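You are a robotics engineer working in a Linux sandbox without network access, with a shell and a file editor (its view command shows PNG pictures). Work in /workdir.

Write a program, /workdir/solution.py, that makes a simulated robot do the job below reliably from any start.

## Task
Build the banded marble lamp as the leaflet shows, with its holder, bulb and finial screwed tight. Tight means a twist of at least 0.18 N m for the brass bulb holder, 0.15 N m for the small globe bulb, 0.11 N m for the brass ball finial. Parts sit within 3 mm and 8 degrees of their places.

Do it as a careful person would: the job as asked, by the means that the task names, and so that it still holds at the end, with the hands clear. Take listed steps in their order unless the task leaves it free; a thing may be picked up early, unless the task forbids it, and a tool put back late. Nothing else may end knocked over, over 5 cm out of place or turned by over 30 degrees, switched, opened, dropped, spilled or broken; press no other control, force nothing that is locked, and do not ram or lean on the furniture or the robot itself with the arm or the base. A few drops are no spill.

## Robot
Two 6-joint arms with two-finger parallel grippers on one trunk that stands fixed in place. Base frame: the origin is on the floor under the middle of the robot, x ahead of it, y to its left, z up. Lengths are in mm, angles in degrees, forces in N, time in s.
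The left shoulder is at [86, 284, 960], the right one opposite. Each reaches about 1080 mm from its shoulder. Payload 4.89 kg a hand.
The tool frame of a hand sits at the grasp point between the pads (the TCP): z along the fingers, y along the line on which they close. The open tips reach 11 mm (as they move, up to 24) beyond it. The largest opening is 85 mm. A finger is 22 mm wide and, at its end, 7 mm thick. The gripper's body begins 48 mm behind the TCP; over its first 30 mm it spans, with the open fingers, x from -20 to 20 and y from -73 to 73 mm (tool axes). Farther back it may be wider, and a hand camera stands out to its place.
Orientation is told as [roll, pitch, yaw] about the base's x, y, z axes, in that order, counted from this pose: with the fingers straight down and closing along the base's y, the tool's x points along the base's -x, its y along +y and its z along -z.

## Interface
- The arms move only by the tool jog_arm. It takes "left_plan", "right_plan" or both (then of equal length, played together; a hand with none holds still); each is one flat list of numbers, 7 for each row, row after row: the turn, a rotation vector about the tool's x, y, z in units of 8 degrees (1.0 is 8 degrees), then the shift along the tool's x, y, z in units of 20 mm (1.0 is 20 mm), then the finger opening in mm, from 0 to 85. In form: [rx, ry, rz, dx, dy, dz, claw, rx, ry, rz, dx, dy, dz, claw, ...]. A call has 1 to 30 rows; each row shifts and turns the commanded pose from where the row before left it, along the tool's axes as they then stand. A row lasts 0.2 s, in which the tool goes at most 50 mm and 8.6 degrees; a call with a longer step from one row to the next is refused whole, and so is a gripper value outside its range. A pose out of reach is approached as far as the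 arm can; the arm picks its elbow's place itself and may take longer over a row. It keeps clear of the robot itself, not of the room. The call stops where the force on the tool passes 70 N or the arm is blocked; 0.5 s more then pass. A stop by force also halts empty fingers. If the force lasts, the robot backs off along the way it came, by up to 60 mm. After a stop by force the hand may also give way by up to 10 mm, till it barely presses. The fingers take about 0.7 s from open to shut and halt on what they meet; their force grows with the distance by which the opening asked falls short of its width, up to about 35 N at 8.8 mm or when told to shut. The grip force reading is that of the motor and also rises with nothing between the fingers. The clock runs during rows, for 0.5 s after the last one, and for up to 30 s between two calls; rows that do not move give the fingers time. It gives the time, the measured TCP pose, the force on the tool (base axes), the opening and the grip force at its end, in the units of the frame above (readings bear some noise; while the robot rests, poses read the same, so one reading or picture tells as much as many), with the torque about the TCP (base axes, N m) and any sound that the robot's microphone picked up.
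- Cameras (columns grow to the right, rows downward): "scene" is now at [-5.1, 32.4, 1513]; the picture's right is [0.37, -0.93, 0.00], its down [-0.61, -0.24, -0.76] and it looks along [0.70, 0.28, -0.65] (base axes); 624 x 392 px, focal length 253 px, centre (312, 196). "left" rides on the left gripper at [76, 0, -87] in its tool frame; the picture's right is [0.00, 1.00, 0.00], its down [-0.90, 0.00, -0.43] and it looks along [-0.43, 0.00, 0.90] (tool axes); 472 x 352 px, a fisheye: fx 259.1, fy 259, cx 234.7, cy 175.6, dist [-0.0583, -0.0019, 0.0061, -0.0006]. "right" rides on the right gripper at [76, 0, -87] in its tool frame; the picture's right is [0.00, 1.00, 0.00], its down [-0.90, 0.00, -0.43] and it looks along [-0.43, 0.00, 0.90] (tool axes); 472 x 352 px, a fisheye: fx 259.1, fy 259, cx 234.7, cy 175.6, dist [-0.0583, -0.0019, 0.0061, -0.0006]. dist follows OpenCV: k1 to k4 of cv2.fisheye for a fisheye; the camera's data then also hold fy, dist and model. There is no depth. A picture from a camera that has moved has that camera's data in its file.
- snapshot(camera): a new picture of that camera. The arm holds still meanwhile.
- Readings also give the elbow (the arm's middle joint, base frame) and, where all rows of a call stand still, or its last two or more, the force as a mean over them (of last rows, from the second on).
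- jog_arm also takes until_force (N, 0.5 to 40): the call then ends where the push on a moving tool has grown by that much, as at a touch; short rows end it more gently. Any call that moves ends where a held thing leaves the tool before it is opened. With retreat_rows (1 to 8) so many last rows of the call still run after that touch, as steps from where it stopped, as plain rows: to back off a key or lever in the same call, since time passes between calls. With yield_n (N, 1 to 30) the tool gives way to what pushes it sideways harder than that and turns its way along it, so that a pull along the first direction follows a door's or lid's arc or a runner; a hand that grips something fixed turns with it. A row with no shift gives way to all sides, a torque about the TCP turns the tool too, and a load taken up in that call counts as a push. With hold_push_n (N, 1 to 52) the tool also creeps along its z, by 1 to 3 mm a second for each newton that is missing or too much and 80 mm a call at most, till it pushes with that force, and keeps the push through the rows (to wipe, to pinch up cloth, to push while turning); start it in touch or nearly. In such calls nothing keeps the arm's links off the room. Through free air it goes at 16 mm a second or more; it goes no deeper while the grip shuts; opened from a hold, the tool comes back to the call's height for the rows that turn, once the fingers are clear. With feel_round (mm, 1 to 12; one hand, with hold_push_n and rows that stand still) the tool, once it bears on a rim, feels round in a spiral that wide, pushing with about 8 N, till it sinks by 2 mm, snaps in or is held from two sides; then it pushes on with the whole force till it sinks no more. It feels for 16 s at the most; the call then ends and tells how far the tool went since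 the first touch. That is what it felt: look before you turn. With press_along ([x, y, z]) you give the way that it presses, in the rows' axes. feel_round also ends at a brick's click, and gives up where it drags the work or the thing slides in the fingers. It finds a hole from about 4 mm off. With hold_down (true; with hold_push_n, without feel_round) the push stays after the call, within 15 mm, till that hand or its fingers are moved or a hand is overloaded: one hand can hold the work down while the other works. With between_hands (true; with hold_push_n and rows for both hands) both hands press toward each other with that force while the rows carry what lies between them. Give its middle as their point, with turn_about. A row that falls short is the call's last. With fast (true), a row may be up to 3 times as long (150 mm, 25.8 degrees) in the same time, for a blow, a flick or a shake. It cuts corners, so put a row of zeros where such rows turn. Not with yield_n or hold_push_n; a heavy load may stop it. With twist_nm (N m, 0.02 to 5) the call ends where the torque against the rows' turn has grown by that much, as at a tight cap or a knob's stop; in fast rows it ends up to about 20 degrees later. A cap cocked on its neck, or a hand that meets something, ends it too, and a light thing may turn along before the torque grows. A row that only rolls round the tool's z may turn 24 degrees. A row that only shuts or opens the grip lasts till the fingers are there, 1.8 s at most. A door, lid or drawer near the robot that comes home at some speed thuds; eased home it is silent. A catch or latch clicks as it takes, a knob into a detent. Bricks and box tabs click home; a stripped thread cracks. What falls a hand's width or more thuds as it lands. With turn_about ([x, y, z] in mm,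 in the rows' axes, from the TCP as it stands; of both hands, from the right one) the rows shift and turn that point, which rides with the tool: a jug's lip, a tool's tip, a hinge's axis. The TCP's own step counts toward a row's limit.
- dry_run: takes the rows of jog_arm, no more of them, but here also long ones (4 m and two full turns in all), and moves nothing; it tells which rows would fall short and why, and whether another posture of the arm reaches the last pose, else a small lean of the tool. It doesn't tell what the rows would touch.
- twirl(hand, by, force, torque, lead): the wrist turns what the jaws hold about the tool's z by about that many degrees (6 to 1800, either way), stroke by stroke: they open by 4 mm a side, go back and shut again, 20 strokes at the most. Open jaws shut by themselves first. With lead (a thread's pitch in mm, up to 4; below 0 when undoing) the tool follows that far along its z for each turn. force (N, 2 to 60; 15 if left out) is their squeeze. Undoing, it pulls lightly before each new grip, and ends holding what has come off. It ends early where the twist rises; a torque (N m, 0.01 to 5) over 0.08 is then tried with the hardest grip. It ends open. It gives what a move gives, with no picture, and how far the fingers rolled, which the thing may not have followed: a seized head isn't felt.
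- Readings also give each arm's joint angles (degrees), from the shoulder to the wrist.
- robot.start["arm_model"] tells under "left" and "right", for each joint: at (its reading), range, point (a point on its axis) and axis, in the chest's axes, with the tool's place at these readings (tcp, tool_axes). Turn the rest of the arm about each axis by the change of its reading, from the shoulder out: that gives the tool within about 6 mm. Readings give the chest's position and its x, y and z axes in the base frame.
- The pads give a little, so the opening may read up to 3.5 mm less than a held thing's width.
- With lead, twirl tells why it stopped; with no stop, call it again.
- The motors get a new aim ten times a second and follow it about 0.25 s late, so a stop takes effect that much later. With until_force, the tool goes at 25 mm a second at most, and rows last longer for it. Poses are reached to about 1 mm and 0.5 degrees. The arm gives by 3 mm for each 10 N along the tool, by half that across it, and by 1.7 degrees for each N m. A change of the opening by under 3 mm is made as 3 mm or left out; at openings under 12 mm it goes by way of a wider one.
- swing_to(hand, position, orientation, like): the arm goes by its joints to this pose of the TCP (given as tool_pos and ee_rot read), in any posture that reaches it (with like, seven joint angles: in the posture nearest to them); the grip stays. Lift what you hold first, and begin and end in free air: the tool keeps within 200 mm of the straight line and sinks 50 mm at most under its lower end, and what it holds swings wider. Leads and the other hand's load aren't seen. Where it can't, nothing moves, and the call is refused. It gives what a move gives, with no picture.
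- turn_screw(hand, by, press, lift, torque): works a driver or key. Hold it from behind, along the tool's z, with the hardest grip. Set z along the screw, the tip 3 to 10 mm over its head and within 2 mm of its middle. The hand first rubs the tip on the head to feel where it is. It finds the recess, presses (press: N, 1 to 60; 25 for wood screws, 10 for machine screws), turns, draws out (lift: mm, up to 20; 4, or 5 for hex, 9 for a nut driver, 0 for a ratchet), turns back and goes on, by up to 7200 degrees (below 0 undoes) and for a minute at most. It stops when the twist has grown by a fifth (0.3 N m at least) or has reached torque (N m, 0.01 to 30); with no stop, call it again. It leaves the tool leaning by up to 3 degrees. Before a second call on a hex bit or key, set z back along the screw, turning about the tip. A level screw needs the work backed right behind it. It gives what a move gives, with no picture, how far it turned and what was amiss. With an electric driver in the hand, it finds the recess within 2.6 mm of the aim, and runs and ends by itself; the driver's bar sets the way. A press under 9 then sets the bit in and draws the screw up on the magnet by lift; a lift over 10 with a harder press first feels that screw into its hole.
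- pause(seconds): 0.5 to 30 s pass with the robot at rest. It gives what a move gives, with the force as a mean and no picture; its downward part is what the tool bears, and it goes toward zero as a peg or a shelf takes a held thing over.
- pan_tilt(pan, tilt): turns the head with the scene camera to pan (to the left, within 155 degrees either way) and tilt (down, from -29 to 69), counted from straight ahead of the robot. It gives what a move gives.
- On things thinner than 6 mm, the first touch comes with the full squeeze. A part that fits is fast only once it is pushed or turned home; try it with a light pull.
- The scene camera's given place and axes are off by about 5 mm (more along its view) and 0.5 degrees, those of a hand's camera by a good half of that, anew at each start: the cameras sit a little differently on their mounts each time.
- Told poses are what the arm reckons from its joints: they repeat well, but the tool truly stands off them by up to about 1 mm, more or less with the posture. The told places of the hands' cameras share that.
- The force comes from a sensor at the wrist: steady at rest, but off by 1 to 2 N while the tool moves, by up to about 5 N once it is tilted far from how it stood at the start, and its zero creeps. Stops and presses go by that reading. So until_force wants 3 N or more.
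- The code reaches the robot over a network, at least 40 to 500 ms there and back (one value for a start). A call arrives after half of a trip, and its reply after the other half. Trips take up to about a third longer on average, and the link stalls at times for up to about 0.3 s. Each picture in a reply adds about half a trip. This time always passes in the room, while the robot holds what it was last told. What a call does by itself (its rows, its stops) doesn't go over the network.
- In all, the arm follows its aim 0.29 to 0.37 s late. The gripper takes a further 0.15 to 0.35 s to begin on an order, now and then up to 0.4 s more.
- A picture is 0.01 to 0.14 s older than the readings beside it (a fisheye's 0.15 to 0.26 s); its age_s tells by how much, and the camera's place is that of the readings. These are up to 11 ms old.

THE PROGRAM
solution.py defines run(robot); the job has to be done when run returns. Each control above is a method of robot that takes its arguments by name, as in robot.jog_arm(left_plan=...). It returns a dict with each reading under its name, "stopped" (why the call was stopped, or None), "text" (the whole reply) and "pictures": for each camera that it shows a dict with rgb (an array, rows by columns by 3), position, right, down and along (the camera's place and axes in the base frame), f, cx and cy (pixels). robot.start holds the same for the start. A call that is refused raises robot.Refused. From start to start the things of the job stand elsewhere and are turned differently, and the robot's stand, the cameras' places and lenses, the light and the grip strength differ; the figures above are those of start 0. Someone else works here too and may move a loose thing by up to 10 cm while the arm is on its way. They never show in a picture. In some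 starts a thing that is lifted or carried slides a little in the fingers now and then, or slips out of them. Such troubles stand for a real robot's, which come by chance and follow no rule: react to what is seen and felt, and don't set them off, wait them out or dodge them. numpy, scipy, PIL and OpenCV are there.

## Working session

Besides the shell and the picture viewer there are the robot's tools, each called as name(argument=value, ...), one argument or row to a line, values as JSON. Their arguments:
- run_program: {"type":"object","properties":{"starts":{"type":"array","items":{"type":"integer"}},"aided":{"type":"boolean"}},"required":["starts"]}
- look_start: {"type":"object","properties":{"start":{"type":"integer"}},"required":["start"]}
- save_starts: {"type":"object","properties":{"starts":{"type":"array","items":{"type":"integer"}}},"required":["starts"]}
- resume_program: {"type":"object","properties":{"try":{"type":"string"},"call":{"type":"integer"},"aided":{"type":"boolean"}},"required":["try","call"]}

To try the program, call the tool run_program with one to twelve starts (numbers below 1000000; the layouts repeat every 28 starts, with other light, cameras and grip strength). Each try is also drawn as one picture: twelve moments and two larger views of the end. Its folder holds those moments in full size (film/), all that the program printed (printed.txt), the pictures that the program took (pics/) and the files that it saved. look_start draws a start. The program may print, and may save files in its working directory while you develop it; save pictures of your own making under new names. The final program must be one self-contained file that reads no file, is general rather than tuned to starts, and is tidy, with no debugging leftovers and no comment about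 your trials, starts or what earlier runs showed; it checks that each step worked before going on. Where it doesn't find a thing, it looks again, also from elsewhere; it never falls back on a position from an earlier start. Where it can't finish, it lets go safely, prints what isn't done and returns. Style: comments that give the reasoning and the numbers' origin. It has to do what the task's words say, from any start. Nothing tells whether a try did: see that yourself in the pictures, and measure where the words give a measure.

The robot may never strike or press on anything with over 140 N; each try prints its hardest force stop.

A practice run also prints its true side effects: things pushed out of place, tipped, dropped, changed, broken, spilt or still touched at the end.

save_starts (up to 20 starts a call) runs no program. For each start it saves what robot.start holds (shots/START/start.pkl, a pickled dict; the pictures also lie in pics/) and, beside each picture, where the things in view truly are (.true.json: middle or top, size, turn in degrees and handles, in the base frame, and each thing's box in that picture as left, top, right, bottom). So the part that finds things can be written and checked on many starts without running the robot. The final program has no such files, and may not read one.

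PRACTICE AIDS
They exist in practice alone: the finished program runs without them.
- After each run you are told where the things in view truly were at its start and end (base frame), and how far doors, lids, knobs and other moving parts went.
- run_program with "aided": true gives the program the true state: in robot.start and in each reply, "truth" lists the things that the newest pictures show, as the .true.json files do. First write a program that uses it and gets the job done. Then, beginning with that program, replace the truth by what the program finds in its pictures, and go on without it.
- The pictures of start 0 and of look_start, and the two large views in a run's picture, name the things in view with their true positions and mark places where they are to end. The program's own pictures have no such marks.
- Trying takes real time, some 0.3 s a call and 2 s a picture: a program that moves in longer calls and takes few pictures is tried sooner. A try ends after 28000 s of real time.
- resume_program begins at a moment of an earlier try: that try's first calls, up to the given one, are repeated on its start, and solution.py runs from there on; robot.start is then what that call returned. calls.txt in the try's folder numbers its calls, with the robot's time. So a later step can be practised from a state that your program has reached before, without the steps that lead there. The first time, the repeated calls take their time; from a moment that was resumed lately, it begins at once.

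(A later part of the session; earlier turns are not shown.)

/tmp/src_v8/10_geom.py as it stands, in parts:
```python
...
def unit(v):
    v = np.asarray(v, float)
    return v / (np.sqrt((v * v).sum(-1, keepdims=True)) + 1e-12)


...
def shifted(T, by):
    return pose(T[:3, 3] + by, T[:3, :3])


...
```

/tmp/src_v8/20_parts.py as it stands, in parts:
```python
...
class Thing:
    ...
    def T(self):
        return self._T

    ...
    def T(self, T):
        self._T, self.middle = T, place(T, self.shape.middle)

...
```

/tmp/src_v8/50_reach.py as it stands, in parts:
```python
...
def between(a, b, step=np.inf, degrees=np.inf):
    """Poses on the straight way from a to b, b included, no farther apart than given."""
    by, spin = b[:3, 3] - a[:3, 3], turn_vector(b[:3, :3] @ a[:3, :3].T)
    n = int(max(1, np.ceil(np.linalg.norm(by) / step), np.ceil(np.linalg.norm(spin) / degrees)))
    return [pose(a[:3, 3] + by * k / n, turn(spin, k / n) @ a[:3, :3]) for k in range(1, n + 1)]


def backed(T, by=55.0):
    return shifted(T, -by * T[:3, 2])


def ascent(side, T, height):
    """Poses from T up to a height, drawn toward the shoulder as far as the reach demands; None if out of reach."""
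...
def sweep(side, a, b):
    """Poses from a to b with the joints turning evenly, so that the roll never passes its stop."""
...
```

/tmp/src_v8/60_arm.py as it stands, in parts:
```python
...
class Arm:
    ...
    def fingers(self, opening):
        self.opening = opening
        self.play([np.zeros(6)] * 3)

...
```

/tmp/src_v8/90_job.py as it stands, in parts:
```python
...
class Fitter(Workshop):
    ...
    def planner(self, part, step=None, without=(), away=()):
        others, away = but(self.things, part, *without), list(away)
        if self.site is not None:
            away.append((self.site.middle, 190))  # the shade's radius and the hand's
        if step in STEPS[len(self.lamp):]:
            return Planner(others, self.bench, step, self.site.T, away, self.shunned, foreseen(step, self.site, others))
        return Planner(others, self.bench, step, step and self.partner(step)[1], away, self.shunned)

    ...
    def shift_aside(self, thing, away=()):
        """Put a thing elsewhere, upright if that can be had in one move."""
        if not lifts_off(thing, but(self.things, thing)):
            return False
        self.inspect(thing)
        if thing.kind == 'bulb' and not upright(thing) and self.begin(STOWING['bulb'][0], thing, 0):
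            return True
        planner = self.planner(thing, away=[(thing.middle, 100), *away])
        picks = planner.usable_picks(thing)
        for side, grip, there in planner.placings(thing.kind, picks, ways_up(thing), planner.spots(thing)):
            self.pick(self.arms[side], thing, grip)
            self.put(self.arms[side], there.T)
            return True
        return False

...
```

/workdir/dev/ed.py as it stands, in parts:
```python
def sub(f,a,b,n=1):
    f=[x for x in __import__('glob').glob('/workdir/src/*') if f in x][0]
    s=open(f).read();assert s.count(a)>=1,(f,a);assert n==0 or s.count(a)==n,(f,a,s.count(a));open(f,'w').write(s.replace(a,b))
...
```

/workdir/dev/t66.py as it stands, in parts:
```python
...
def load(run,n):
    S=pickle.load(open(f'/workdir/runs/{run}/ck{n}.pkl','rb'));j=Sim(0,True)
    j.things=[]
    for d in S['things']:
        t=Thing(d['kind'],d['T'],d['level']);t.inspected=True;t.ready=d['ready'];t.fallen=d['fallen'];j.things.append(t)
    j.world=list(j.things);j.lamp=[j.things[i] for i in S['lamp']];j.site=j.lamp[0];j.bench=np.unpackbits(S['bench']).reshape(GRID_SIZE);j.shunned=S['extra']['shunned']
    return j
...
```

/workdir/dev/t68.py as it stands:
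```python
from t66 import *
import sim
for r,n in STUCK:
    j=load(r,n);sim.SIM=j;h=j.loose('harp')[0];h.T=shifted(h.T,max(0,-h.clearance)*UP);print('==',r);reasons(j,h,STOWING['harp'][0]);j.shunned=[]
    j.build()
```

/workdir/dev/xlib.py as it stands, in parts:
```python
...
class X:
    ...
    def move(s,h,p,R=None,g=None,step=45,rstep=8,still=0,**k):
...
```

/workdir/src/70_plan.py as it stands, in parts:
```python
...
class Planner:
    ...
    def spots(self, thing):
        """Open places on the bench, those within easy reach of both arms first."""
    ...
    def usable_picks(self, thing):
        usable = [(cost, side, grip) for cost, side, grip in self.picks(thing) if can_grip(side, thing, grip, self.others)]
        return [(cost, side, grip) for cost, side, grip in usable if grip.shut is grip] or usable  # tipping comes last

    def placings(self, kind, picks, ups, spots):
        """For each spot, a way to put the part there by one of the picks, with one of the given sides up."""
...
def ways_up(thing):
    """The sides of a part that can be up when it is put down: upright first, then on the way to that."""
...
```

View /tmp/m.png

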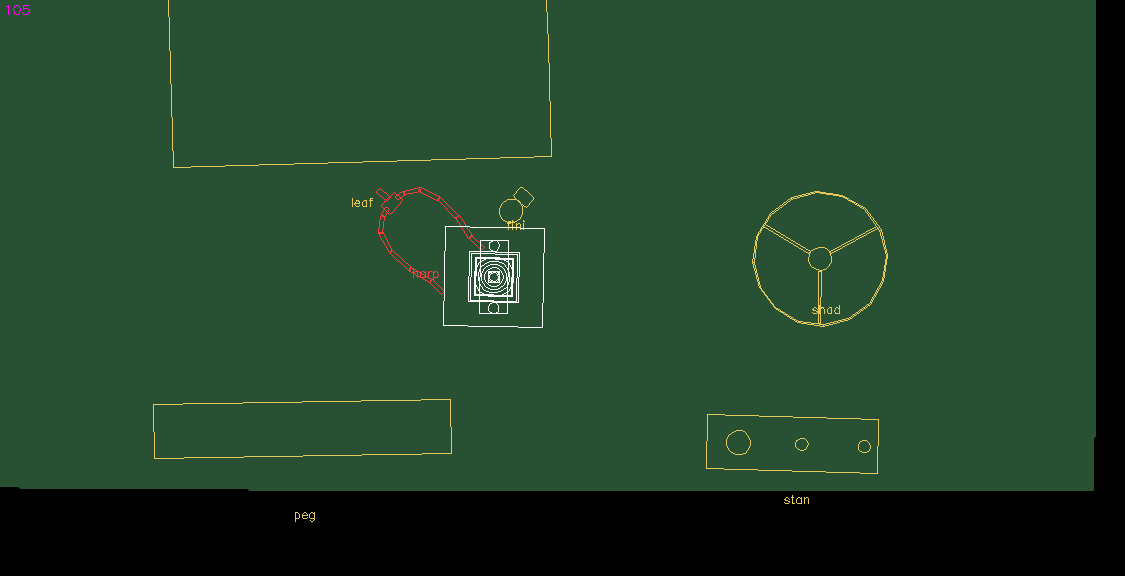

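```bash
cd /workdir; cat > /tmp/e1.py <<'EOF'
from ed import *
sub('90_job.py', """        \"\"\"Put a thing elsewhere, upright if that can be had in one move.\"\"\"""", """        \"\"\"Put a thing elsewhere: upright if that can be had in one move, and at worst just as it lies.\"\"\"""")
sub('90_job.py', """        picks = planner.usable_picks(thing)
        for side, grip, there in planner.placings(thing.kind, picks, ways_up(thing), planner.spots(thing)):
""", """        picks, ups = planner.usable_picks(thing), ways_up(thing) + [thing.T[2, :3]]
        for side, grip, there in planner.placings(thing.kind, picks, ups, planner.spots(thing)):
""")
EOF
PYTHONPATH=/workdir/dev python3 /tmp/e1.py; cd dev; timeout 500 python3 t68.py 2>&1 | cut -c1-220 | sed -n '/start105/,/start109/p'; cat /workdir/src/40_find.py
```

```text
== 032_start105
    harp [893.8 332.5 755.3] up [-29.8  95.1  -8.4] lifts True {'l arm:foot': 2, 'l FREE lean 8 fit False': 1, 'l arm:bulb': 1, 'l FREE lean -7 fit False': 1, 'l hand:leaflet': 1, 'l hand:foot': 3, 'l FREE lean -8 fit Fa
6.2 survey 13
6.7 pick harp left -7 [893.8 332.5 755.3]
6.8   put [760.  151.2 760.8] [-29.8  95.1  -8.4]
7.5 TROUBLE the left arm finds no free way; looking again
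7.5   put [751.2  60.  760.8] [-29.8  95.1  -8.4]
8.0 TROUBLE the left arm finds no free way; looking again
8.0   put [716.2 174.5 760.8] [-29.8  95.1  -8.4]
8.4 TROUBLE the left arm finds no free way; looking again
8.4   put [703.8  45.5 760.8] [-29.8  95.1  -8.4]
8.8 TROUBLE the left arm finds no free way; looking again
8.8   put [668.8 160.  760.8] [-29.8  95.1  -8.4]
9.3 FINISH the left arm finds no free way
== 032_start109
# ======================================================================================
# Finding things: all views are laid over each other on level planes above the bench.
# An edge adds up only on the plane at its true height.
# ======================================================================================

CELL, LEVEL = 2.5, 4.0  # grid pitch across and between the planes
GRID_LOW, GRID_SIZE = np.array([500.0, -520.0]), (288, 592)  # what the two arms can reach of the bench


def cell_of(points):
    return np.round((np.asarray(points)[..., :2] - GRID_LOW) / CELL).astype(int)


def cell_on_grid(point):
    return tuple(np.clip(cell_of(point), 0, np.subtract(GRID_SIZE, 1)))


def footprint(thing):
    return cv2.convexHull(cell_of(place(thing.T, thing.shape.corners))[:, ::-1].astype(np.int32))


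def disc(radius):
    return cv2.getStructuringElement(cv2.MORPH_ELLIPSE, (2 * int(radius / CELL) + 1,) * 2)


class Ground:
    def __init__(self, views):
        self.views, self.levels = views, {}
        seen, green = np.zeros((2,) + GRID_SIZE, np.float32)
        for view, (pixels, weight) in zip(views, self.laid(6.0)):
            seen += weight
            green += weight * view.sample(view.green, pixels)
        # A cell is bare if a third of its views show green: the others may be looking past a thing.
        self.bare = (green > 0.17 * seen + 0.05).astype(np.uint8)
        self.bench = np.zeros(GRID_SIZE, np.uint8)
        count, labels, stats, _ = cv2.connectedComponentsWithStats(cv2.erode(self.bare, disc(5)))
        if count > 1:
            largest = (labels == 1 + stats[1:, cv2.CC_STAT_AREA].argmax()).astype(np.uint8)
            cv2.fillConvexPoly(self.bench, cv2.convexHull(cv2.findNonZero(largest)), 1)

    def laid(self, height):
        """For each view: the pixel of every cell on this plane, and how much that view counts there."""
        axes = [low + CELL * (4 * np.arange(n // 4) + 1.5) for low, n in zip(GRID_LOW, GRID_SIZE)]
        points = np.stack(np.meshgrid(*axes, [TABLE + height], indexing='ij'), -1)[:, :, 0]
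        for view in self.views:
            nearness = np.minimum(400 / np.linalg.norm(points - view.T[:3, 3], axis=-1), 1) ** 3
            pixels, nearness = (cv2.resize(a.astype(np.float32), GRID_SIZE[::-1]) for a in (view.project(points), nearness))
            yield pixels, nearness * cv2.remap(view.open, pixels, None, cv2.INTER_NEAREST)

    def edges(self, level):
        """Mean edge on a plane: its size is the strength, its phase twice the normal's angle."""
        if level not in self.levels:
            total, seen = np.zeros(GRID_SIZE + (2,), np.float32), np.full(GRID_SIZE, 0.3, np.float32)
            channels = np.ones((1, 3), np.float32)
            for view, (pixels, weight) in zip(self.views, self.laid(level * LEVEL)):
                image = view.sample(view.image, pixels)
                gx, gy = (cv2.Sobel(image, -1, *order, scale=1 / 8) for order in ((0, 1), (1, 0)))
                xx, yy, xy = (cv2.transform(a * b, channels) for a, b in ((gx, gx), (gy, gy), (gx, gy)))
                share = weight / (xx + yy + EDGE_SLOPE ** 2)
                total[..., 0] += share * (xx - yy)
                total[..., 1] += share * 2 * xy
                seen += weight
            self.levels[level] = (total / seen[..., None]).view(np.complex64).ravel()
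        return self.levels[level]

    def covered(self, but=()):
        """Cells of the bench that are not bare, leaving out the footprints of some things."""
        cells = cv2.dilate(1 - self.bare, disc(8)) & self.bench
        for thing in but:
            cv2.fillConvexPoly(cells, footprint(thing), 0)
        return cells

    def patches(self, things):
        """The middles of places that the things do not explain: something lies there, or no view reaches them."""
        cells = cv2.morphologyEx(self.covered(things), cv2.MORPH_OPEN, disc(13))
        return [np.r_[GRID_LOW + CELL * middle[::-1], TABLE] for middle in cv2.connectedComponentsWithStats(cells)[3][1:]]

    def match(self, shape, T, cells):
        """How well the shape's outline from above lies on edges, with its middle over each cell."""
        points, tangents = shape.contours(place(inverse(T), 5000 * UP))
        points, tangents = place(T, points), tangents @ T[:3, :3].T
        # Steep lines belong to no plane, and the planes are only kept for low things and rims.
        keep = (abs(tangents[:, 2]) < 0.7) & ((points[:, 2] < TABLE + 62) | (abs(tangents[:, 2]) < 0.05))
        keep = np.flatnonzero(keep)[::max(1, keep.sum() // 40)]
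        offsets = np.round(points[keep, :2] / CELL).astype(int) @ [GRID_SIZE[1], 1]
        phases = -np.exp(-2j * np.arctan2(tangents[keep, 1], tangents[keep, 0])).astype(np.complex64)
        # Each direction counts alike, so that a long board is also placed by its short ends.
        weights = 1 / (np.maximum(np.outer(phases, phases.conj()).real, 0) ** 2).sum(1)
        phases *= weights / weights.sum()
        levels = np.round((points[keep, 2] - TABLE) / LEVEL).astype(int)
        total = np.zeros(len(cells), np.complex64)
        for offset, phase, level in zip(offsets, phases, levels):
            total += self.edges(level).take(cells + offset, mode='clip') * phase
        score, inside = total.real.copy(), place(T, shape.core)
        inside = inside[inside[:, 2] < TABLE + 50][:8 if shape.radius < 60 else None]
        if len(inside) and not shape.airy:
            offsets = np.round(inside[:, :2] / CELL).astype(int) @ [GRID_SIZE[1], 1]
            score -= 0.7 * self.bare.take(cells + offsets[:, None], mode='clip').mean(0)
        return score

    def guesses(self, kind, rests, mask, count, apart=40, beside=()):
        """The best poses for a kind of thing: its middle on the mask, so many degrees apart, and not inside those beside it."""
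        shape, cells, found = SHAPES[kind], np.flatnonzero(mask), []
        for rest in rests if len(cells) else ():
            # Yaw steps move the outline's far ends by about two cells.
            reach = np.linalg.norm(place(rest.T, shape.corners)[:, :2], axis=1).max()
            for yaw in np.arange(0, rest.period, np.degrees(2.2 * CELL / reach)):
                T = turned(rest.T, turn(UP, yaw), np.zeros(3))
                score = self.match(shape, T, cells)
                for _ in range(min(count, 4)):
                    best = score.argmax()
                    at = np.divmod(cells[best], GRID_SIZE[1])
                    found.append((score[best], shifted(T, np.r_[GRID_LOW + CELL * np.array(at), 0]), rest))
                    score[(abs(cells // GRID_SIZE[1] - at[0]) < 7) & (abs(cells % GRID_SIZE[1] - at[1]) < 7)] = -1
        kept = []
        for score, T, rest in sorted(found, key=lambda f: -f[0])[:1500]:
            guess = Thing(kind, T, rest.level)
            if (all(np.linalg.norm(guess.middle - other.middle) > 12 or askew(T, other.T) > apart for other in kept)
                    and all(overlap(guess, thing) < 7 for thing in beside)):
                guess.score = score
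                kept.append(guess)
                if len(kept) == count:
                    break
        return kept


class Rest:
    """A way of lying: which way in the thing is up, on what height, and after what yaw it repeats."""

    def __init__(self, kind, up, period, height=0.0, level=True):
        shape, R = SHAPES[kind], align(up, UP)
        lowest = (shape.corners @ R.T)[:, 2].min()
        self.T = pose(np.r_[-(R @ shape.middle)[:2], TABLE + height - lowest], R)
        self.period, self.level = period, level  # level: it lies flat on a known height


def tipped(degrees, toward=X):
    return turn(cross(UP, toward), degrees) @ UP


ROUND_PARTS = ('holder', 'bulb', 'finial', 'shade')
# How far a part's axis is from plumb when it lies on its side; tapers make this differ from 90 degrees.
ON_ITS_SIDE = {'short block': 104, 'thin block': 90, 'tall block': 82, 'saddle': 90, 'holder': 90, 'bulb': 78, 'harp': 85,
               'shade': 90, 'finial': 83}

# How things are expected to lie. The saddle and the bulb may lean on something flat.
USUAL_RESTS = {
    'leaflet': [Rest('leaflet', UP, 360)],
    'peg board': [Rest('peg board', UP, 180)],
    'stand': [Rest('stand', UP, 360)],
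    'foot': [Rest('foot', UP, 90)],
    'shade': [Rest('shade', UP, 1)],
    'short block': [Rest('short block', UP, 90)],
    'tall block': [Rest('tall block', UP, 90)],
    'thin block': [Rest('thin block', UP, 90)],
    'band': [Rest('band', UP, 90, height) for height in (PEG_SEAT, 0)],
    'saddle': [Rest('saddle', UP, 180), Rest('saddle', UP, 180, 11, level=False)]
    + [Rest('saddle', tipped(a, toward), 360, level=False) for toward in (X, Y) for a in (12, 23, 34)],
    'holder': [Rest('holder', X, 180, RIB)],
    'bulb': [Rest('bulb', tipped(a), 360, level=a == 78) for a in (78, 95, 114)],
    'finial': [Rest('finial', tipped(83), 360)],
}


@functools.cache
def any_rests(kind, height):
    """Every way up that a fall may leave, in steps that a fit bridges; what looks alike is left out."""
    most = {'foot': 30, 'band': 90, 'thin block': 90, 'holder': 90}.get(kind, 180)
    towards = {'saddle': (0, 30, 60, 90, 120, 150), 'harp': (90,)}.get(kind, (0,) if kind in ROUND_PARTS else (0, 45))
    ups = [UP, -UP] if most == 180 else [UP]
    ups += [tipped(a, heading(toward)) for a in range(15, min(most + 1, 180), 15) for toward in towards]
    return [Rest(kind, up, 360, height, level=False) for up in ups]


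def best_views(thing, views, count=5):
    """The views that show most of the thing, and show it largest."""
    core, worth = place(thing.T, thing.shape.core), {}
    for view in views:
        share = (view.within(view.project(core)) & ~view.behind_hand(core, 2)).mean()
        if share > 0.25:
            worth[view] = share / np.linalg.norm(view.T[:3, 3] - thing.middle)
    return sorted(worth, key=worth.get, reverse=True)[:count]


def looks(thing, views, others=()):
    """Over the thing's visible area: the share of bench green, and how yellow it is."""
    green, yellow = [], []
    for view in views:
        points = place(thing.T, thing.shape.core)
        points = points[view.within(view.project(points))]
        points = points[~view.behind_hand(points, 2) & ~view.behind(points, [t for t in others if t is not thing])]
        if len(points):
            pixels = view.project(points)
            red, _, blue = view.sample(view.rgb, pixels).astype(float).T
            green += list(view.sample(view.green, pixels))
            yellow += list((red - blue) / (red + blue + 20))
    return (np.mean(green), np.mean(yellow)) if green else (0.0, 0.0)


MARBLE = ('short block', 'tall block', 'thin block', 'bulb')
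LEAST_YELLOW = {'band': 0.12, 'holder': 0.15, 'finial': 0.15, 'saddle': 0.05}  # flat brass may glare white
LARGE = ('leaflet', 'peg board', 'stand', 'foot', 'shade')
KIT = LARGE + ('harp', 'short block', 'tall block', 'thin block', 'thin block', 'band', 'band', 'band',
               'saddle', 'holder', 'bulb', 'finial')
FLAT_TOPS = {'foot': SLAB, 'stand': STAND_SEAT, 'peg board': BOARD}
TRUSTED = 0.42  # right poses score 0.5 to 0.85; wrong ones that nothing else rules out stay under 0.4


def merit(thing, views, others):
    """Edge support, less what speaks against it: a corner inside the bench, bench showing through, or the wrong colour."""
    share = support([thing], views, others)
    if share is None:
        return None
    share -= 0.08 * max(-thing.clearance - 2, 0)
    if thing.shape.airy:
        return share
    green, yellow = looks(thing, views, others)
    off_colour = yellow - 0.08 if thing.kind in MARBLE else LEAST_YELLOW.get(thing.kind, -1) - yellow
    return share - 1.5 * max(green - 0.04, 0) - 3 * max(off_colour, 0)


def settle(thing, views, others):
    """Fit a loose thing to the views and score it."""
    views = best_views(thing, views)
    if thing.kind == 'shade':
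        turn_spokes(thing, views[:2], others)
    fit([thing], views, others, RESTING if thing.level else FREE)
    thing.score = merit(thing, views, others)
    return thing.score


def turn_spokes(shade, views, others):
    trials = [Thing('shade', shade.T @ pose(R=turn(UP, yaw))) for yaw in range(0, 120, 5)]
    others = [thing for thing in others if thing is not shade]
    shade.T = max(trials, key=lambda trial: support([trial], views, others) or 0).T


def turn_stem(thing, views, others):
    """A ball's outline is the same whichever way its stem points, so all ways are tried."""
    def evidence(trial, count=None):
        # A sum, not a mean, which would favour hiding the stem behind the ball. Chance edges give under 0.25.
        return (edge_marks([trial], views[:count], others) - 0.25).sum()

    centre, others = place(thing.T, BALLS[thing.kind] * UP), [other for other in others if other is not thing]
    ways = [tipped(tilt, toward) for tilt in range(0, 181, 12) for toward in circle(1 + int(30 * np.sin(np.radians(tilt))))]
    trials = [Thing(thing.kind, turned(thing.T, align(thing.T[:3, 2], way), centre)) for way in ways]
    trials = sorted((trial for trial in trials if trial.clearance > -3), key=lambda trial: -evidence(trial, 3))[:5]
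    for trial in trials:
        fit([trial], views, others, FREE)
    thing.T = max(trials + [thing], key=evidence).T


def overlap(a, b):
    """How deep two things reach into each other."""
    if np.linalg.norm(a.middle - b.middle) > a.shape.radius + b.shape.radius:
        return -np.inf
    return max(-q.shape.distance(place(inverse(q.T) @ p.T, np.vstack([p.shape.skin, p.shape.core]))).min()
               for p, q in ((a, b), (b, a)))


def of_kind(things, kind):
    return [thing for thing in things if thing.kind == kind]


def missing(things):
    kinds = list(KIT)
    for thing in things:
        if thing.kind in kinds:
            kinds.remove(thing.kind)
    return kinds


def accept(guesses, views, things, bar=TRUSTED):
    """Add to things the guesses that the views bear out, the surest first."""
    guesses = [guess for guess in guesses if settle(guess, views, things) is not None]
    for guess in sorted(guesses, key=lambda g: -g.score - 0.05 * g.level):
        if guess.kind in missing(things) and all(overlap(guess, thing) < 3.5 for thing in things):
            if guess.kind in BALLS and not guess.level and guess.score > 0.3:
                turn_stem(guess, best_views(guess, views), things)
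            # Scored again, since what was accepted meanwhile may hide a part of it.
            if (settle(guess, views, things) or 0) > bar:
                things.append(guess)


def usual_guesses(ground, things, kinds):
    guesses = []
    for kind in dict.fromkeys(kinds):
        # Bands and the saddle may lie on something flat, and the saddle may cover a thin block.
        shared = {'band': ('peg board',), 'saddle': ('peg board', 'stand', 'thin block'), 'thin block': ('saddle',)}
        mask = ground.covered([thing for thing in things if thing.kind not in shared.get(kind, ())])
        if kind in ('leaflet', 'shade'):  # their middles may show bench, or lie beyond it
            mask = cv2.dilate(mask, disc(70))
            mask[::2] = mask[:, ::2] = 0
        guesses += ground.guesses(kind, USUAL_RESTS.get(kind, ()), mask, 3 if kind in LARGE else 2 + 2 * kinds.count(kind))
    return guesses


def fallen_guesses(ground, things, kind, near, within):
    """Poses any way up round a place: on the bench or leaning on something, and on top of what is flat."""
    shape = SHAPES[kind]
    mask = cv2.circle(np.zeros(GRID_SIZE, np.uint8), cell_of(near)[::-1].tolist(), int((within + shape.radius) / CELL), 1, -1)
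    if not shape.airy:
        mask &= ground.covered()
    if shape.radius > 60:
        mask[::2] = mask[:, ::2] = 0
    guesses = ground.guesses(kind, any_rests(kind, 0), mask, 24, 20, things)
    for under in things if kind not in LARGE else ():
        if under.kind in FLAT_TOPS:
            on_it = mask & cv2.fillConvexPoly(np.zeros_like(mask), footprint(under), 1)
            guesses += ground.guesses(kind, any_rests(kind, FLAT_TOPS[under.kind]), on_it, 8, 20, things)
    return guesses


def take_stock(ground, things, fallen=()):
    """Look for whatever of the kit is not among things, lying as usual. What has fallen is not expected to."""
    def wanted():
        return [kind for kind in missing(things) if kind not in fallen]

    for kind in LARGE:
        if kind in wanted():
            accept(usual_guesses(ground, things, [kind]), ground.views, things)
    for stand in of_kind(things, 'stand') if 'harp' in missing(things) else ():
        harp = Thing('harp', stand.T @ pose((SOCKET_X, 0, STAND_SEAT)), level=False)
        harp.inspected = True  # the stand settles how it lies
        if (settle(harp, ground.views, things) or 0) > TRUSTED:
            things.append(harp)
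    # Each round leaves less bench unexplained, and so fewer false leads for the next.
    for _ in range(3):
        accept(usual_guesses(ground, things, [kind for kind in wanted() if kind not in LARGE]), ground.views, things)
```

```bash
cd /workdir; cat src/50_reach.py; cat src/60_arm.py
```

```text
# ======================================================================================
# Reach and clearance. The link lengths are those of robot.start["arm_model"]; the right
# arm is the left one mirrored.
# ======================================================================================

SIDES = ('left', 'right')
SHOULDER_AT = np.array([60.0, 420.0, 960.0])
UPPER_ARM, FOREARM, WRIST_ASIDE, WRIST_AHEAD, HAND = 425.0, 392.0, 134.0, 100.0, 242.0
# Plans stay inside the told ranges, and away from a stretched elbow or a straight wrist. That
# leaves slack for the corrections that a closer look brings.
JOINTS_LOW = np.array([-120, -82, 18, -54, 24, -164])
JOINTS_HIGH = np.array([120, 100, 152, 261, 156, 164])
SLACK = 10.0
MIRROR = {'left': np.eye(4), 'right': np.diag([1.0, -1, 1, 1])}


def shoulder(side):
    return place(MIRROR[side], SHOULDER_AT)


def joints(side, T, slack=0.0):
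    """Joint angles for a tool pose, elbow up, or None if the arm cannot take it."""
    T = MIRROR[side] @ T @ MIRROR[side]
    x, z = T[:3, 0], T[:3, 2]
    wrist = T[:3, 3] - HAND * z - SHOULDER_AT
    out = np.hypot(wrist[0], wrist[1])
    if out < 2 * WRIST_ASIDE:
        return None
    swing = bearing(wrist) + np.degrees(np.arcsin(WRIST_ASIDE / out))
    ahead = heading(swing)
    lean = np.arctan2(-z @ ahead, -z[2])
    link = np.cos(lean) * ahead - np.sin(lean) * UP
    wrist = wrist - WRIST_AHEAD * link
    a, b = wrist @ ahead, wrist[2]
    cosine = (a * a + b * b - UPPER_ARM ** 2 - FOREARM ** 2) / (2 * UPPER_ARM * FOREARM)
    if abs(cosine) > 1:
        return None
    bend = np.arccos(cosine)
    lift = np.arctan2(a, b) - np.arctan2(FOREARM * np.sin(bend), UPPER_ARM + FOREARM * cosine)
    sway = np.arccos(np.clip(-z @ heading(swing + 90), -1, 1))
    q = np.r_[-swing, np.degrees([lift, bend, lift + bend - lean, sway, np.arctan2(x @ cross(z, link), -x @ link)])]
    return q if (q >= JOINTS_LOW - slack).all() and (q <= JOINTS_HIGH + slack).all() else None


def posture(side, q):
    """The tool's pose at these joint angles, and the arm's axis from the elbow to the gripper."""
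    ahead, aside = heading(-q[0]), heading(90 - q[0])
    lift, bend, back, sway, roll = np.radians(q[1:])
    lean = lift + bend - back
    link = np.cos(lean) * ahead - np.sin(lean) * UP
    z = -np.sin(sway) * (np.sin(lean) * ahead + np.cos(lean) * UP) - np.cos(sway) * aside
    x = np.sin(roll) * cross(z, link) - np.cos(roll) * link
    elbow = SHOULDER_AT + UPPER_ARM * (np.sin(lift) * ahead + np.cos(lift) * UP)
    forearm_end = elbow + FOREARM * (np.sin(lift + bend) * ahead + np.cos(lift + bend) * UP)
    first = forearm_end - WRIST_ASIDE * aside
    second = first + WRIST_AHEAD * link
    T = pose(second + HAND * z, np.column_stack([x, cross(z, x), z]))
    # Each wrist housing juts out beyond its joint.
    bones = np.array([(elbow, forearm_end), (forearm_end + 20 * aside, first), (first - 20 * link, second),
                      (second - 25 * z, second + 105 * z)])
    spine = bones[:, :1] + np.linspace(0, 1, 9)[:, None] * (bones[:, 1:] - bones[:, :1])
    return MIRROR[side] @ T @ MIRROR[side], place(MIRROR[side], spine.reshape(-1, 3))


def strain(q):
    """A cost for reaching far across, and for nearing a stretch, a straight wrist or the end of the roll."""
    return max(0, q[0] - 30) / 6 + max(0, 40 - q[2]) / 12 + max(0, abs(q[4] - 90) - 45) / 15 + max(0, abs(q[5]) - 155) / 15


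def hand_down(yaw=0.0, pitch=0.0, roll=0.0):
    """The tool's axes for an orientation as the robot tells it."""
    return turn(UP, yaw) @ turn(Y, pitch) @ turn(X, roll) @ np.diag([-1, 1, -1])


def spine_of(side, q):
    """Points along the arm and the hand."""
    T, spine = posture(side, q)
    return np.vstack([spine, place(T, [(0, 0, -80), (0, 0, -20), (60, 0, -100)])])


# One arm works at a time. The other waits short of the bench, about where the arms start.
OTHER = {'left': 'right', 'right': 'left'}
PARK = {side: pose(place(MIRROR[side], (500, 500, 1100)), hand_down()) for side in SIDES}
PARKED = {side: spine_of(side, joints(side, PARK[side])) for side in SIDES}


def box(low, high):
    return np.array(list(itertools.product(*zip(low, high))), float)


# Round the points of a spine: the forearm's 66 mm and the wrist housings' 42 mm, with a margin.
ARM_RADII = np.repeat([79.0, 55.0, 55.0, 52.0], 9)


class Hand:
    """The whole hand at one opening. Parts farther from the fingertips get more margin."""

    def __init__(self, opening):
        body = np.vstack([39 * circle(12) + z * UP for z in (-92, -150)])
        bulk = [body, box((-60, -22, -125), (-30, 22, -82)), box((66, -14, -118), (99, 14, -82)),
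                box((30, -12, -130), (90, 12, -110))]
        solids = gripper(opening) + [Solid(corners) for corners in bulk]
        margins = [0, 0, 1, 2, 2] * 2 + [2] + [3] * len(bulk)
        most = max(len(solid.planes) for solid in solids)
        self.planes = np.array([np.resize(solid.planes, (most, 4)) - [0, 0, 0, margin]
                                for solid, margin in zip(solids, margins)])
        self.corners = np.vstack([solid.corners for solid in solids])
        self.margins = np.concatenate([[margin] * len(solid.corners) for solid, margin in zip(solids, margins)])

    def distance(self, points):
        points = points[(abs(points - [15, 0, -60]) < [115, 110, 120]).all(1)]
        if not len(points):
            return 30.0
        return (self.planes[..., :3] @ points.T + self.planes[..., 3:]).max(1).min()


hand_at = functools.cache(Hand)


def bench_gap(T, opening):
    hand = hand_at(round(opening))
    return (place(T, hand.corners)[:, 2] - hand.margins).min() - TABLE


def hand_gap(T, opening, things):
    """The room between the hand and the nearest thing, counted up to 30 mm."""
    hand = hand_at(round(opening))
    corners, centre, gap = place(T, hand.corners), place(T, (15, 0, -60)), 30.0
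    for thing in things:
        if np.linalg.norm(thing.middle - centre) < thing.shape.radius + 140:
            near = np.linalg.norm(corners - thing.middle, axis=1) < thing.shape.radius + 15
            if near.any():
                gap = min(gap, (thing.shape.distance(place(inverse(thing.T), corners[near])) - hand.margins[near]).min())
            gap = min(gap, hand.distance(place(inverse(T) @ thing.T, thing.shape.skin)))
    return gap


def arm_gap(spine, things):
    gap = (spine[:, 2] - ARM_RADII)[spine[:, 0] > GRID_LOW[0]].min(initial=np.inf) - TABLE
    for thing in things:
        near = np.linalg.norm(spine - thing.middle, axis=1) < thing.shape.radius + ARM_RADII + 15
        if near.any():
            points = place(inverse(thing.T), spine[near])
            # Wide faces have no skin points, and planes alone misjudge corners: ask both.
            distances = np.minimum(cdist(points, thing.shape.skin).min(1), 1.4 * thing.shape.distance(points))
            gap = min(gap, (distances - ARM_RADII[near]).min())
    return gap


def load_gap(load, things):
    """The room between a carried thing and the others."""
    return min([30.0] + [-overlap(load, thing) for thing in things])


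def free(side, T, opening, things, margin):
    """Whether the arm reaches the pose and everything of it stays that far from the things."""
    q = joints(side, T)
    if q is None or bench_gap(T, opening) < 0.5 or hand_gap(T, opening, things) < margin:
        return False
    spine = posture(side, q)[1]
    return arm_gap(spine, things) >= 0 and cdist(spine, PARKED[OTHER[side]]).min() > 165


def between(a, b, step=np.inf, degrees=np.inf):
    """Poses on the straight way from a to b, b included, no farther apart than given."""
    by, spin = b[:3, 3] - a[:3, 3], turn_vector(b[:3, :3] @ a[:3, :3].T)
    n = int(max(1, np.ceil(np.linalg.norm(by) / step), np.ceil(np.linalg.norm(spin) / degrees)))
    return [pose(a[:3, 3] + by * k / n, turn(spin, k / n) @ a[:3, :3]) for k in range(1, n + 1)]


def backed(T, by=55.0):
    return shifted(T, -by * T[:3, 2])


def ascent(side, T, height):
    """Poses from T up to a height, drawn toward the shoulder as far as the reach demands; None if out of reach."""
    inward, poses, pull = unit((shoulder(side) - T[:3, 3]) * [1, 1, 0]), [T], 0
    slack = 0 if joints(side, T) is not None else SLACK
    for above in between(T, shifted(T, (height - T[2, 3]) * UP), 20) if height > T[2, 3] else ():
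        while joints(side, shifted(above, pull * inward), slack) is None:
            pull += 8
            if pull > 260:
                return None
        poses.append(shifted(above, pull * inward))
    return poses if joints(side, T, SLACK) is not None else None


def sweep(side, a, b):
    """Poses from a to b with the joints turning evenly, so that the roll never passes its stop."""
    qa, qb = joints(side, a, SLACK), joints(side, b, SLACK)
    n = int(max(1, np.ceil(abs(qb - qa).max() / 8), np.ceil(np.linalg.norm(b[:3, 3] - a[:3, 3]) / 32)))
    poses = []
    for t in np.arange(1, n + 1) / n:
        T = posture(side, qa + t * (qb - qa))[0]
        straight = pose(a[:3, 3] + t * (b[:3, 3] - a[:3, 3]), T[:3, :3])
        poses.append(straight if joints(side, straight, SLACK / 2) is not None else T)
    return poses


def route(side, start, goal, opening, things, other_spine, load=None):
    """A way through free air: up, across at the lowest height that clears everything, and down.

    load is the carried thing's kind and its pose in the tool frame.
    """
    def room(T):
        q = joints(side, T, SLACK)
        if q is None:
            return -np.inf
        spine = posture(side, q)[1]
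        gap = min(bench_gap(T, opening), hand_gap(T, opening, things), arm_gap(spine, things) + 10,
                  cdist(spine, other_spine).min() - 130)
        if load is not None:
            carried = Thing(load[0], T @ load[1])
            gap = min(gap, load_gap(carried, things), carried.clearance)
        return gap

    ends = [(T[:3, 3], room(T)) for T in (start, goal)]

    def passes(poses):
        # 15 mm cover the arm's sway and the survey's errors; near its ends a way need be no better than they are.
        return all(room(T) >= min([15.0] + [gap - 2 + np.linalg.norm((T[:3, 3] - p) * [0.1, 0.1, 0.02]) for p, gap in ends
                                            if np.isfinite(gap)]) for T in poses[1::2] + poses[::2])

    heights = np.r_[min(start[2, 3], goal[2, 3]), np.arange(max(start[2, 3], goal[2, 3]), 1290, 35)]
    if load is None and np.linalg.norm((goal - start)[:2, 3]) > 120:
        # A load stays low, in case it falls. An empty hand passes over any loose thing, wherever that now is.
        heights = np.unique(np.maximum(heights, TABLE + ROD_TOP + 35))
    # Under an overhang the hand first has to draw back along its fingers.
    for out, into, height in itertools.product((0, 100), (0, 100), heights):
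        up, down = ascent(side, backed(start, out), height), ascent(side, backed(goal, into), height)
        if up and down:
            # Each leg ends with a pose twice, so that the arm, which lags, does not cut the corner.
            poses = between(start, up[0], 20) + up if out else up[1:]
            poses += up[-1:] + sweep(side, up[-1], down[-1]) + down[::-1]
            poses += down[:1] + between(down[0], goal, 20) if into else []
            if passes(poses):
                return poses
    return None


# ======================================================================================
# Moving the arms
# ======================================================================================

class Trouble(Exception):
    """Something did not go as planned; the robot takes stock and tries the step anew."""

    def __init__(self, message, *doubted):
        super().__init__(message)
        for thing in doubted:  # it will be searched for afresh
            thing.doubted = True


class Link:
    """The robot's controls and its latest readings."""

    def __init__(self, robot):
        self.robot, self.reading = robot, robot.start

    def call(self, control, **arguments):
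        try:
            self.reading = getattr(self.robot, control)(**arguments)
        except self.robot.Refused as refusal:
            raise Trouble(f'{control} was refused: {refusal}') from None
        for remark in self.reading:
            if 'leant on' in remark:
                raise Trouble(remark)
        return self.reading['stopped']


ROW_SHIFT, ROW_TURN = 48.0, 8.3  # just under a row's limits
TOUCH = 5.0  # N: clear of the force sensor's 1 to 2 N of error while moving


class Arm:
    def __init__(self, link, side):
        self.link, self.side, self.mount = link, side, Mount()
        self.opening = min(85.0, self.width)  # as asked
        self.held, self.in_hand = None, None  # the carried thing, and its pose in the tool frame
        self.source = None  # how that thing lay before

    @property
    def tool(self):
        reading = self.link.reading
        return pose(reading[self.side + '_tool_pos'], hand_down(*reading[self.side + '_ee_rot'][::-1]))

    @property
    def width(self):
        return self.link.reading[self.side + '_grip_width']

    @property
    def empty(self):
        """Whether the fingers have shut on nothing. On the thinnest part, the shade's curved wall, they read 4 mm."""
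        return self.width < 1.2 or 'left the tool' in (self.link.reading.get('stopped') or '')

    @property
    def spine(self):
        return spine_of(self.side, np.delete(self.link.reading[self.side + '_joint angles'], 2))

    def play(self, rows, **options):
        """Run rows of [turn in degrees, shift in mm]; returns why they were stopped, if they were."""
        for first in range(0, len(rows), 30):
            plan = [float(v) for row in rows[first:first + 30] for v in (*row[:3] / 8, *row[3:] / 20, self.opening)]
            stopped = self.link.call('jog_arm', **{self.side + '_plan': plan}, **options)
            if self.held is not None:
                self.held.T = self.tool @ self.in_hand
                if self.empty:
                    raise Trouble(f'the {self.held.kind} has slipped out')
            if stopped:
                return stopped
        return None

    def rows(self, poses, step, degrees):
        """Rows through the poses, from where the tool is measured to be."""
        rows, at = [], self.tool
        for goal in poses:
            for T in between(at, goal, step, degrees):
                change, at = inverse(at) @ T, T
                rows.append(np.r_[turn_vector(change[:3, :3]), change[:3, 3]])
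        return rows

    def follow(self, poses, step=ROW_SHIFT, rest=1):
        """Move through free air; rest is the number of still rows at the end, for the arm to settle."""
        stopped = self.play(self.rows(poses, step, ROW_TURN) + [np.zeros(6)] * rest)
        if stopped:
            raise Trouble(f'the {self.side} arm was stopped: {stopped}')

    def feel(self, T, force=TOUCH, step=5.0):
        """Move straight and slowly till something is touched; returns how far short of T it ended."""
        way = unit(T[:3, 3] - self.tool[:3, 3])
        stopped = self.play(self.rows([T], step, 2.0), until_force=force)
        if stopped and 'as much as was asked' not in stopped:
            raise Trouble(f'the {self.side} arm was stopped: {stopped}')
        return (T[:3, 3] - self.tool[:3, 3]) @ way

    def feel_round(self, push=8.0):
        """Search in a spiral with the held part, pressing straight down, till it sinks."""
        self.play([np.zeros(6)] * 3, hold_push_n=push, feel_round=3, press_along=list(-self.tool[2, :3]))

    def fingers(self, opening):
        self.opening = opening
        self.play([np.zeros(6)] * 3)

    def twirl(self, by, torque, pitch):
        """Returns how far the fingers rolled, and why they stopped early."""
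        stopped = self.link.call('twirl', hand=self.side, by=int(by), force=15, torque=torque, lead=float(np.sign(by) * pitch))
        self.opening = min(85.0, self.width)
        return abs(self.link.reading.get('fingers rolled', 0)), stopped

    def look(self):
        picture = self.link.robot.snapshot(camera=self.side)['pictures'][self.side]
        return View(picture, self.side, self.tool, self.width, self.mount)
```

```bash
cd /workdir; cat dev/sim.py
```

```text
"""Offline kinematic sim of the planning logic with perfect perception. sim.py [-v] [-d dropchance] seeds..."""
from dv import *
import traceback
np.set_printoptions(precision=0)
BENCH=np.unpackbits(pickle.load(open(sorted(glob.glob('/workdir/runs/020_start28/ck*'))[-1],'rb'))['bench']).reshape(GRID_SIZE)
def first_ck(run):
    ns=sorted(int(f.split('ck')[-1][:-4]) for f in glob.glob(f'/workdir/runs/{run}/ck*'))
    return next(S for S in (pickle.load(open(f'/workdir/runs/{run}/ck{n}.pkl','rb')) for n in ns) if S['things'])
def real_worlds():
    W={}
    for f in sorted(glob.glob('/workdir/runs/0[2-9]*_start*/ck0.pkl')):
        run=f.split('/')[-2];W.setdefault(int(run.split('start')[1])%28,[]).append(run)
    return W
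REAL=real_worlds()
def make_world(s,rng):
    for run in REAL.get(s%28,[]):
        S=first_ck(run)
        if len(S['things'])==len(KIT): return [Thing(d['kind'],d['T'],d['level']) for d in S['things']],np.unpackbits(S['bench']).reshape(GRID_SIZE)
    TH=true_things(s,('foot','short block','tall block','thin block','band','shade','peg board','stand','harp'))
    st,hp=of_kind(TH,'stand')[0],of_kind(TH,'harp')[0]
    if (hp.middle-st.middle)@st.T[:3,0]<0: st.T=st.T@pose(R=turn(UP,180))
    hp.T=st.T@pose((SOCKET_X,0,STAND_SEAT))
    for t in truth(s):
        if t['kind'] in('holder','bulb','finial','saddle'):
            best=None
            for k in range(200):
                az=rng.uniform(0,360)
                if t['kind']=='saddle':
                    R=turn(heading(az),t['tilt'])@turn(UP,t['yaw']);c=Thing('saddle',pose(np.array(t['centre'])-R@SHAPES['saddle'].middle,R),t['tilt']<2)
                else: c=lying_thing(t['kind'],t['centre'],az,t['tilt'])
                low=place(c.T,c.shape.corners)[:,2].min()-TABLE
                o=max(max(overlap(c,x) for x in TH),-low)
                if best is None or o<best[0]:best=o,c
                if o<0.5:break
            TH.append(best[1])
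    return TH,BENCH
class Fake:
    Refused=type('Refused',(Exception,),{})
    def __init__(s):
        s.T={h:PARK[h] for h in SIDES};s.w={h:85. for h in SIDES};s.t=0;s.grip=0;s.start=s.read()
    def read(s,stopped=None,**k):
        r=dict(stopped=stopped,**k)
        for h in SIDES:
            y,p,ro=Rotation.from_matrix(s.T[h][:3,:3]@np.diag([-1,1,-1])).as_euler('ZYX',degrees=True)
            q=joints(h,s.T[h]);s.__dict__.setdefault('q',{})
            if q is not None:s.q[h]=q
            r.update({h+'_tool_pos':s.T[h][:3,3],h+'_ee_rot':[ro,p,y],h+'_grip_width':s.w[h],h+'_joint angles':np.insert(s.q[h],2,0)})
        return r
    def jog_arm(s,left_plan=None,right_plan=None,until_force=None,**k):
        h='left' if left_plan else 'right';rows=np.reshape(left_plan or right_plan,(-1,7));arm=s.job.arms[h];s.t+=.2*len(rows)+1
        for r in rows:
            T=s.T[h]@pose(r[3:6]*20,turn(r[:3]*8,1))
            s.w[h]=s.grip if r[6]==0 else r[6]
            if arm.held is not None and until_force and T[2,3]<s.T[h][2,3]-.01:
                under=s.floor-(T@arm.in_hand)[2,3]
                if under>0: s.T[h]=shifted(T,under*UP);return s.read('as much as was asked')
            s.T[h]=T
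            if joints(h,T,SLACK) is None: s.job.say('   UNREACHABLE',h,T[:3,3]);s.job.bad+=1
            if arm.held is not None and not until_force and s.job.rng.random()<s.job.chance: s.job.drop(arm);s.w[h]=s.grip=0;return s.read('the held thing left the tool')
        return s.read()
    def twirl(s,hand,by,**k):
        s.w[hand]+=8;s.t+=60;return s.read('torque asked for',**{'fingers rolled':5000})
Arm.look=lambda s:None
class Sim(Fitter):
    def __init__(j,seed,verbose,chance=0):
        j.r=Fake();super().__init__(j.r);j.r.job=j;j.rng=np.random.default_rng(seed);j.world,j.bench=make_world(seed,j.rng)
        j.verbose,j.chance,j.picks,j.bad,j.log,j.troubles=verbose,chance,0,0,[],[];j.things=list(j.world)
    def say(j,*a):
        j.log.append(' '.join(map(str,a)))
        if j.verbose:print(f'{time.process_time():.1f}',*a)
    def survey(j):
        views=j.overview();j.say('survey',len(views))
        if len(views)<9:j.bad+=1
        if len(j.lamp)==1:j.lamp=[]
        j.things=list(j.world)
        for t in j.things:t.doubted=False
        j.lost=[]
    def confirm(j,*a):pass
    def find_on_lamp(j,*a):t=j.lost.pop();t.score=1;return t
    def vanished(j,*a):return []
    def see_held(j,*a):return 1
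    def inspect(j,t):
        if not(t.inspected or t.level and t.kind!='holder'):
            if len(j.views_from(viewpoints(t.middle,175,j.things,2)))<2:j.say('   FEW VIEWS',t.kind);j.bad+=1
        t.inspected=True
    def drop(j,arm):
        t=arm.held;rests=[UP]*3+[-UP]*(t.kind not in('finial','shade','foot','band','thin block'))+[X,Y]*('block' in t.kind)
        if t.kind=='saddle':rests=[UP,UP,-UP,tipped(119,Y)]
        elif t.kind in ON_ITS_SIDE:rests=[tipped(ON_ITS_SIDE[t.kind],a) for a in (X,Y)]*2+([] if t.kind=='bulb' else rests[2:4])
        if t.kind=='harp':rests=[tipped(85,Y)]
        if t.kind=='foot':rests=[UP]
        p=(j.r.T[arm.side]@arm.in_hand)[:3,3]*[1,1,0];rest=Rest(t.kind,rests[j.rng.integers(len(rests))],360).T
        for k in range(500):
            c=Thing(t.kind,shifted(turned(rest,turn(UP,j.rng.uniform(0,360)),np.zeros(3)),p+np.r_[j.rng.normal(0,15+k/4,2),0]))
            if max(overlap(c,x) for x in j.world if x is not t)<0 and j.bench[tuple(np.clip(cell_of(c.middle),0,np.subtract(GRID_SIZE,1)))]:break
        j.world[j.world.index(t)]=c;j.say('DROP',t.kind,c.middle[:2],(c.T[2,:3]).round().astype(int))
    def pick(j,arm,part,grip):
        if j.chance and j.rng.random()<.06 and part.kind!='harp' and part.T[2,3]<TABLE+30 and not(part.kind=='bulb' and upright(part)):
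            for k in range(200):
                rest=Rest(part.kind,UP if upright(part) else tipped(ON_ITS_SIDE.get(part.kind,0)),360).T
                c=Thing(part.kind,shifted(turned(rest,turn(UP,j.rng.uniform(0,360)),np.zeros(3)),part.middle*[1,1,0]+heading(j.rng.uniform(0,360))*j.rng.uniform(30,100)))
                if max(overlap(c,x) for x in j.world if x is not part)<-3 and room_map(j.bench,[])[tuple(np.clip(cell_of(c.middle),0,np.subtract(GRID_SIZE,1)))]>c.shape.radius*.8:
                    j.world[j.world.index(part)]=c;j.say('DROP moved',c.kind,c.middle);raise Trouble('slipped/moved')
        j.picks+=1;j.r.grip=grip.width;j.say('pick',part.kind,arm.side,grip.lean,part.middle);super().pick(arm,part,grip)
    def push(j,arm,part,first,last):
        j.r.grip=0;j.say('PUSH',part.kind,arm.side,part.middle,(last-first)[:3,3],first[:3,2]*100);j.pushed=True
        v=(last-first)[:3,3];c=Thing(part.kind,shifted(part.T,v-6*unit(v)));j.world[j.world.index(part)]=c;super().push(arm,part,first,last)
    def put(j,arm,T):
        j.r.floor=T[2,3];j.say('  put',T[:3,3],T[2,:3]*100);super().put(arm,T)
    def mate(j,arm,step,goal):
        j.r.floor=TABLE+step.rests;j.say('  mate',step.kind,step.seat);return super().mate(arm,step,goal)
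    def finish(j):
        try:
            j.clear_hands()
            for arm in j.arms.values():j.park(arm)
        except Trouble as e:j.say('FINISH',e);j.bad+=1
import builtins,dv
def spy_print(*a,**k):
    if 'looking again' in str(a[0]):SIM.troubles.append(str(a[0]).replace('; looking again',''));SIM.say('TROUBLE',*a)
dv.__dict__["print"]=spy_print;dv.__dict__["support"]=lambda *a:1
def play(seed,verbose=False,chance=0):
    j=Sim(seed,verbose,chance);t0=time.process_time()
    global SIM;SIM=j
    try:j.build()
    except Exception:print(seed,'CRASH',traceback.format_exc()[-250:].replace('\n','|'))
    tr=collections.Counter(t for t in j.troubles if 'slipped' not in t)
    print(seed,'OK  ' if len(j.lamp)>len(STEPS) else f'FAIL at {len(j.lamp)}','picks',j.picks,f'sim {j.r.t:.0f}s cpu {time.process_time()-t0:.0f}s','bad',j.bad,dict(tr) or '',[l[5:] for l in j.log if l.startswith(('DROP','PUSH'))] or '',flush=True)
    return j
if __name__=='__main__':
    a=sys.argv[1:];v='-v' in a;a=[x for x in a if x!='-v'];c=0
    if '-d' in a:i=a.index('-d');c=float(a[i+1]);del a[i:i+2]
    for s in a: play(int(s),v,c)
```

```bash
cd /workdir; grep -n "def unit" -A4 src/10_geom.py; cat > /tmp/e1.py <<'EOF'
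from ed import *
sub('50_reach.py', """    # Under an overhang the hand first has to draw back along its fingers.
    for out, into, height in itertools.product((0, 100), (0, 100), heights):
        up, down = ascent(side, backed(start, out), height), ascent(side, backed(goal, into), height)
        if up and down:
            # Each leg ends with a pose twice, so that the arm, which lags, does not cut the corner.
            poses = between(start, up[0], 20) + up if out else up[1:]
            poses += up[-1:] + sweep(side, up[-1], down[-1]) + down[::-1]
            poses += down[:1] + between(down[0], goal, 20) if into else []
""", """    # Under an overhang the hand first has to draw back along its fingers, or to pull its load out level.
    firsts = [start, backed(start, 100)]
    if load is not None:
        firsts.append(shifted(start, 70 * unit((start[:3, 3] - Thing(load[0], start @ load[1]).middle) * [1, 1, 0])))
    for first, last, height in itertools.product(firsts, (goal, backed(goal, 100)), heights):
        up, down = ascent(side, first, height), ascent(side, last, height)
        if up and down:
            # Each leg ends with a pose twice, so that the arm, which lags, does not cut the corner.
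            poses = up[1:] if first is start else between(start, first, 20) + up
            poses += up[-1:] + sweep(side, up[-1], down[-1]) + down[::-1]
            poses += [] if last is goal else [last] + between(last, goal, 20)
""")
EOF
PYTHONPATH=/workdir/dev python3 /tmp/e1.py; cd dev; timeout 500 python3 t68.py 2>&1 | cut -c1-220 | sed -n '/start105/,/start109/p'
```

```text
31:def unit(v):
32-    v = np.asarray(v, float)
33-    return v / (np.sqrt((v * v).sum(-1, keepdims=True)) + 1e-12)
34-
35-
== 032_start105
    harp [893.8 332.5 755.3] up [-29.8  95.1  -8.4] lifts True {'l arm:foot': 2, 'l FREE lean 8 fit False': 1, 'l arm:bulb': 1, 'l FREE lean -7 fit False': 1, 'l hand:leaflet': 1, 'l hand:foot': 3, 'l FREE lean -8 fit Fa
5.6 survey 13
6.2 pick harp left -7 [893.8 332.5 755.3]
6.2   put [760.  151.2 760.8] [-29.8  95.1  -8.4]
7.2 TROUBLE the left arm finds no free way; looking again
7.3   put [751.2  60.  760.8] [-29.8  95.1  -8.4]
7.9 TROUBLE the left arm finds no free way; looking again
7.9   put [716.2 174.5 760.8] [-29.8  95.1  -8.4]
8.6 TROUBLE the left arm finds no free way; looking again
8.6   put [703.8  45.5 760.8] [-29.8  95.1  -8.4]
9.2 TROUBLE the left arm finds no free way; looking again
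9.2   put [668.8 160.  760.8] [-29.8  95.1  -8.4]
10.0 FINISH the left arm finds no free way
== 032_start109
```

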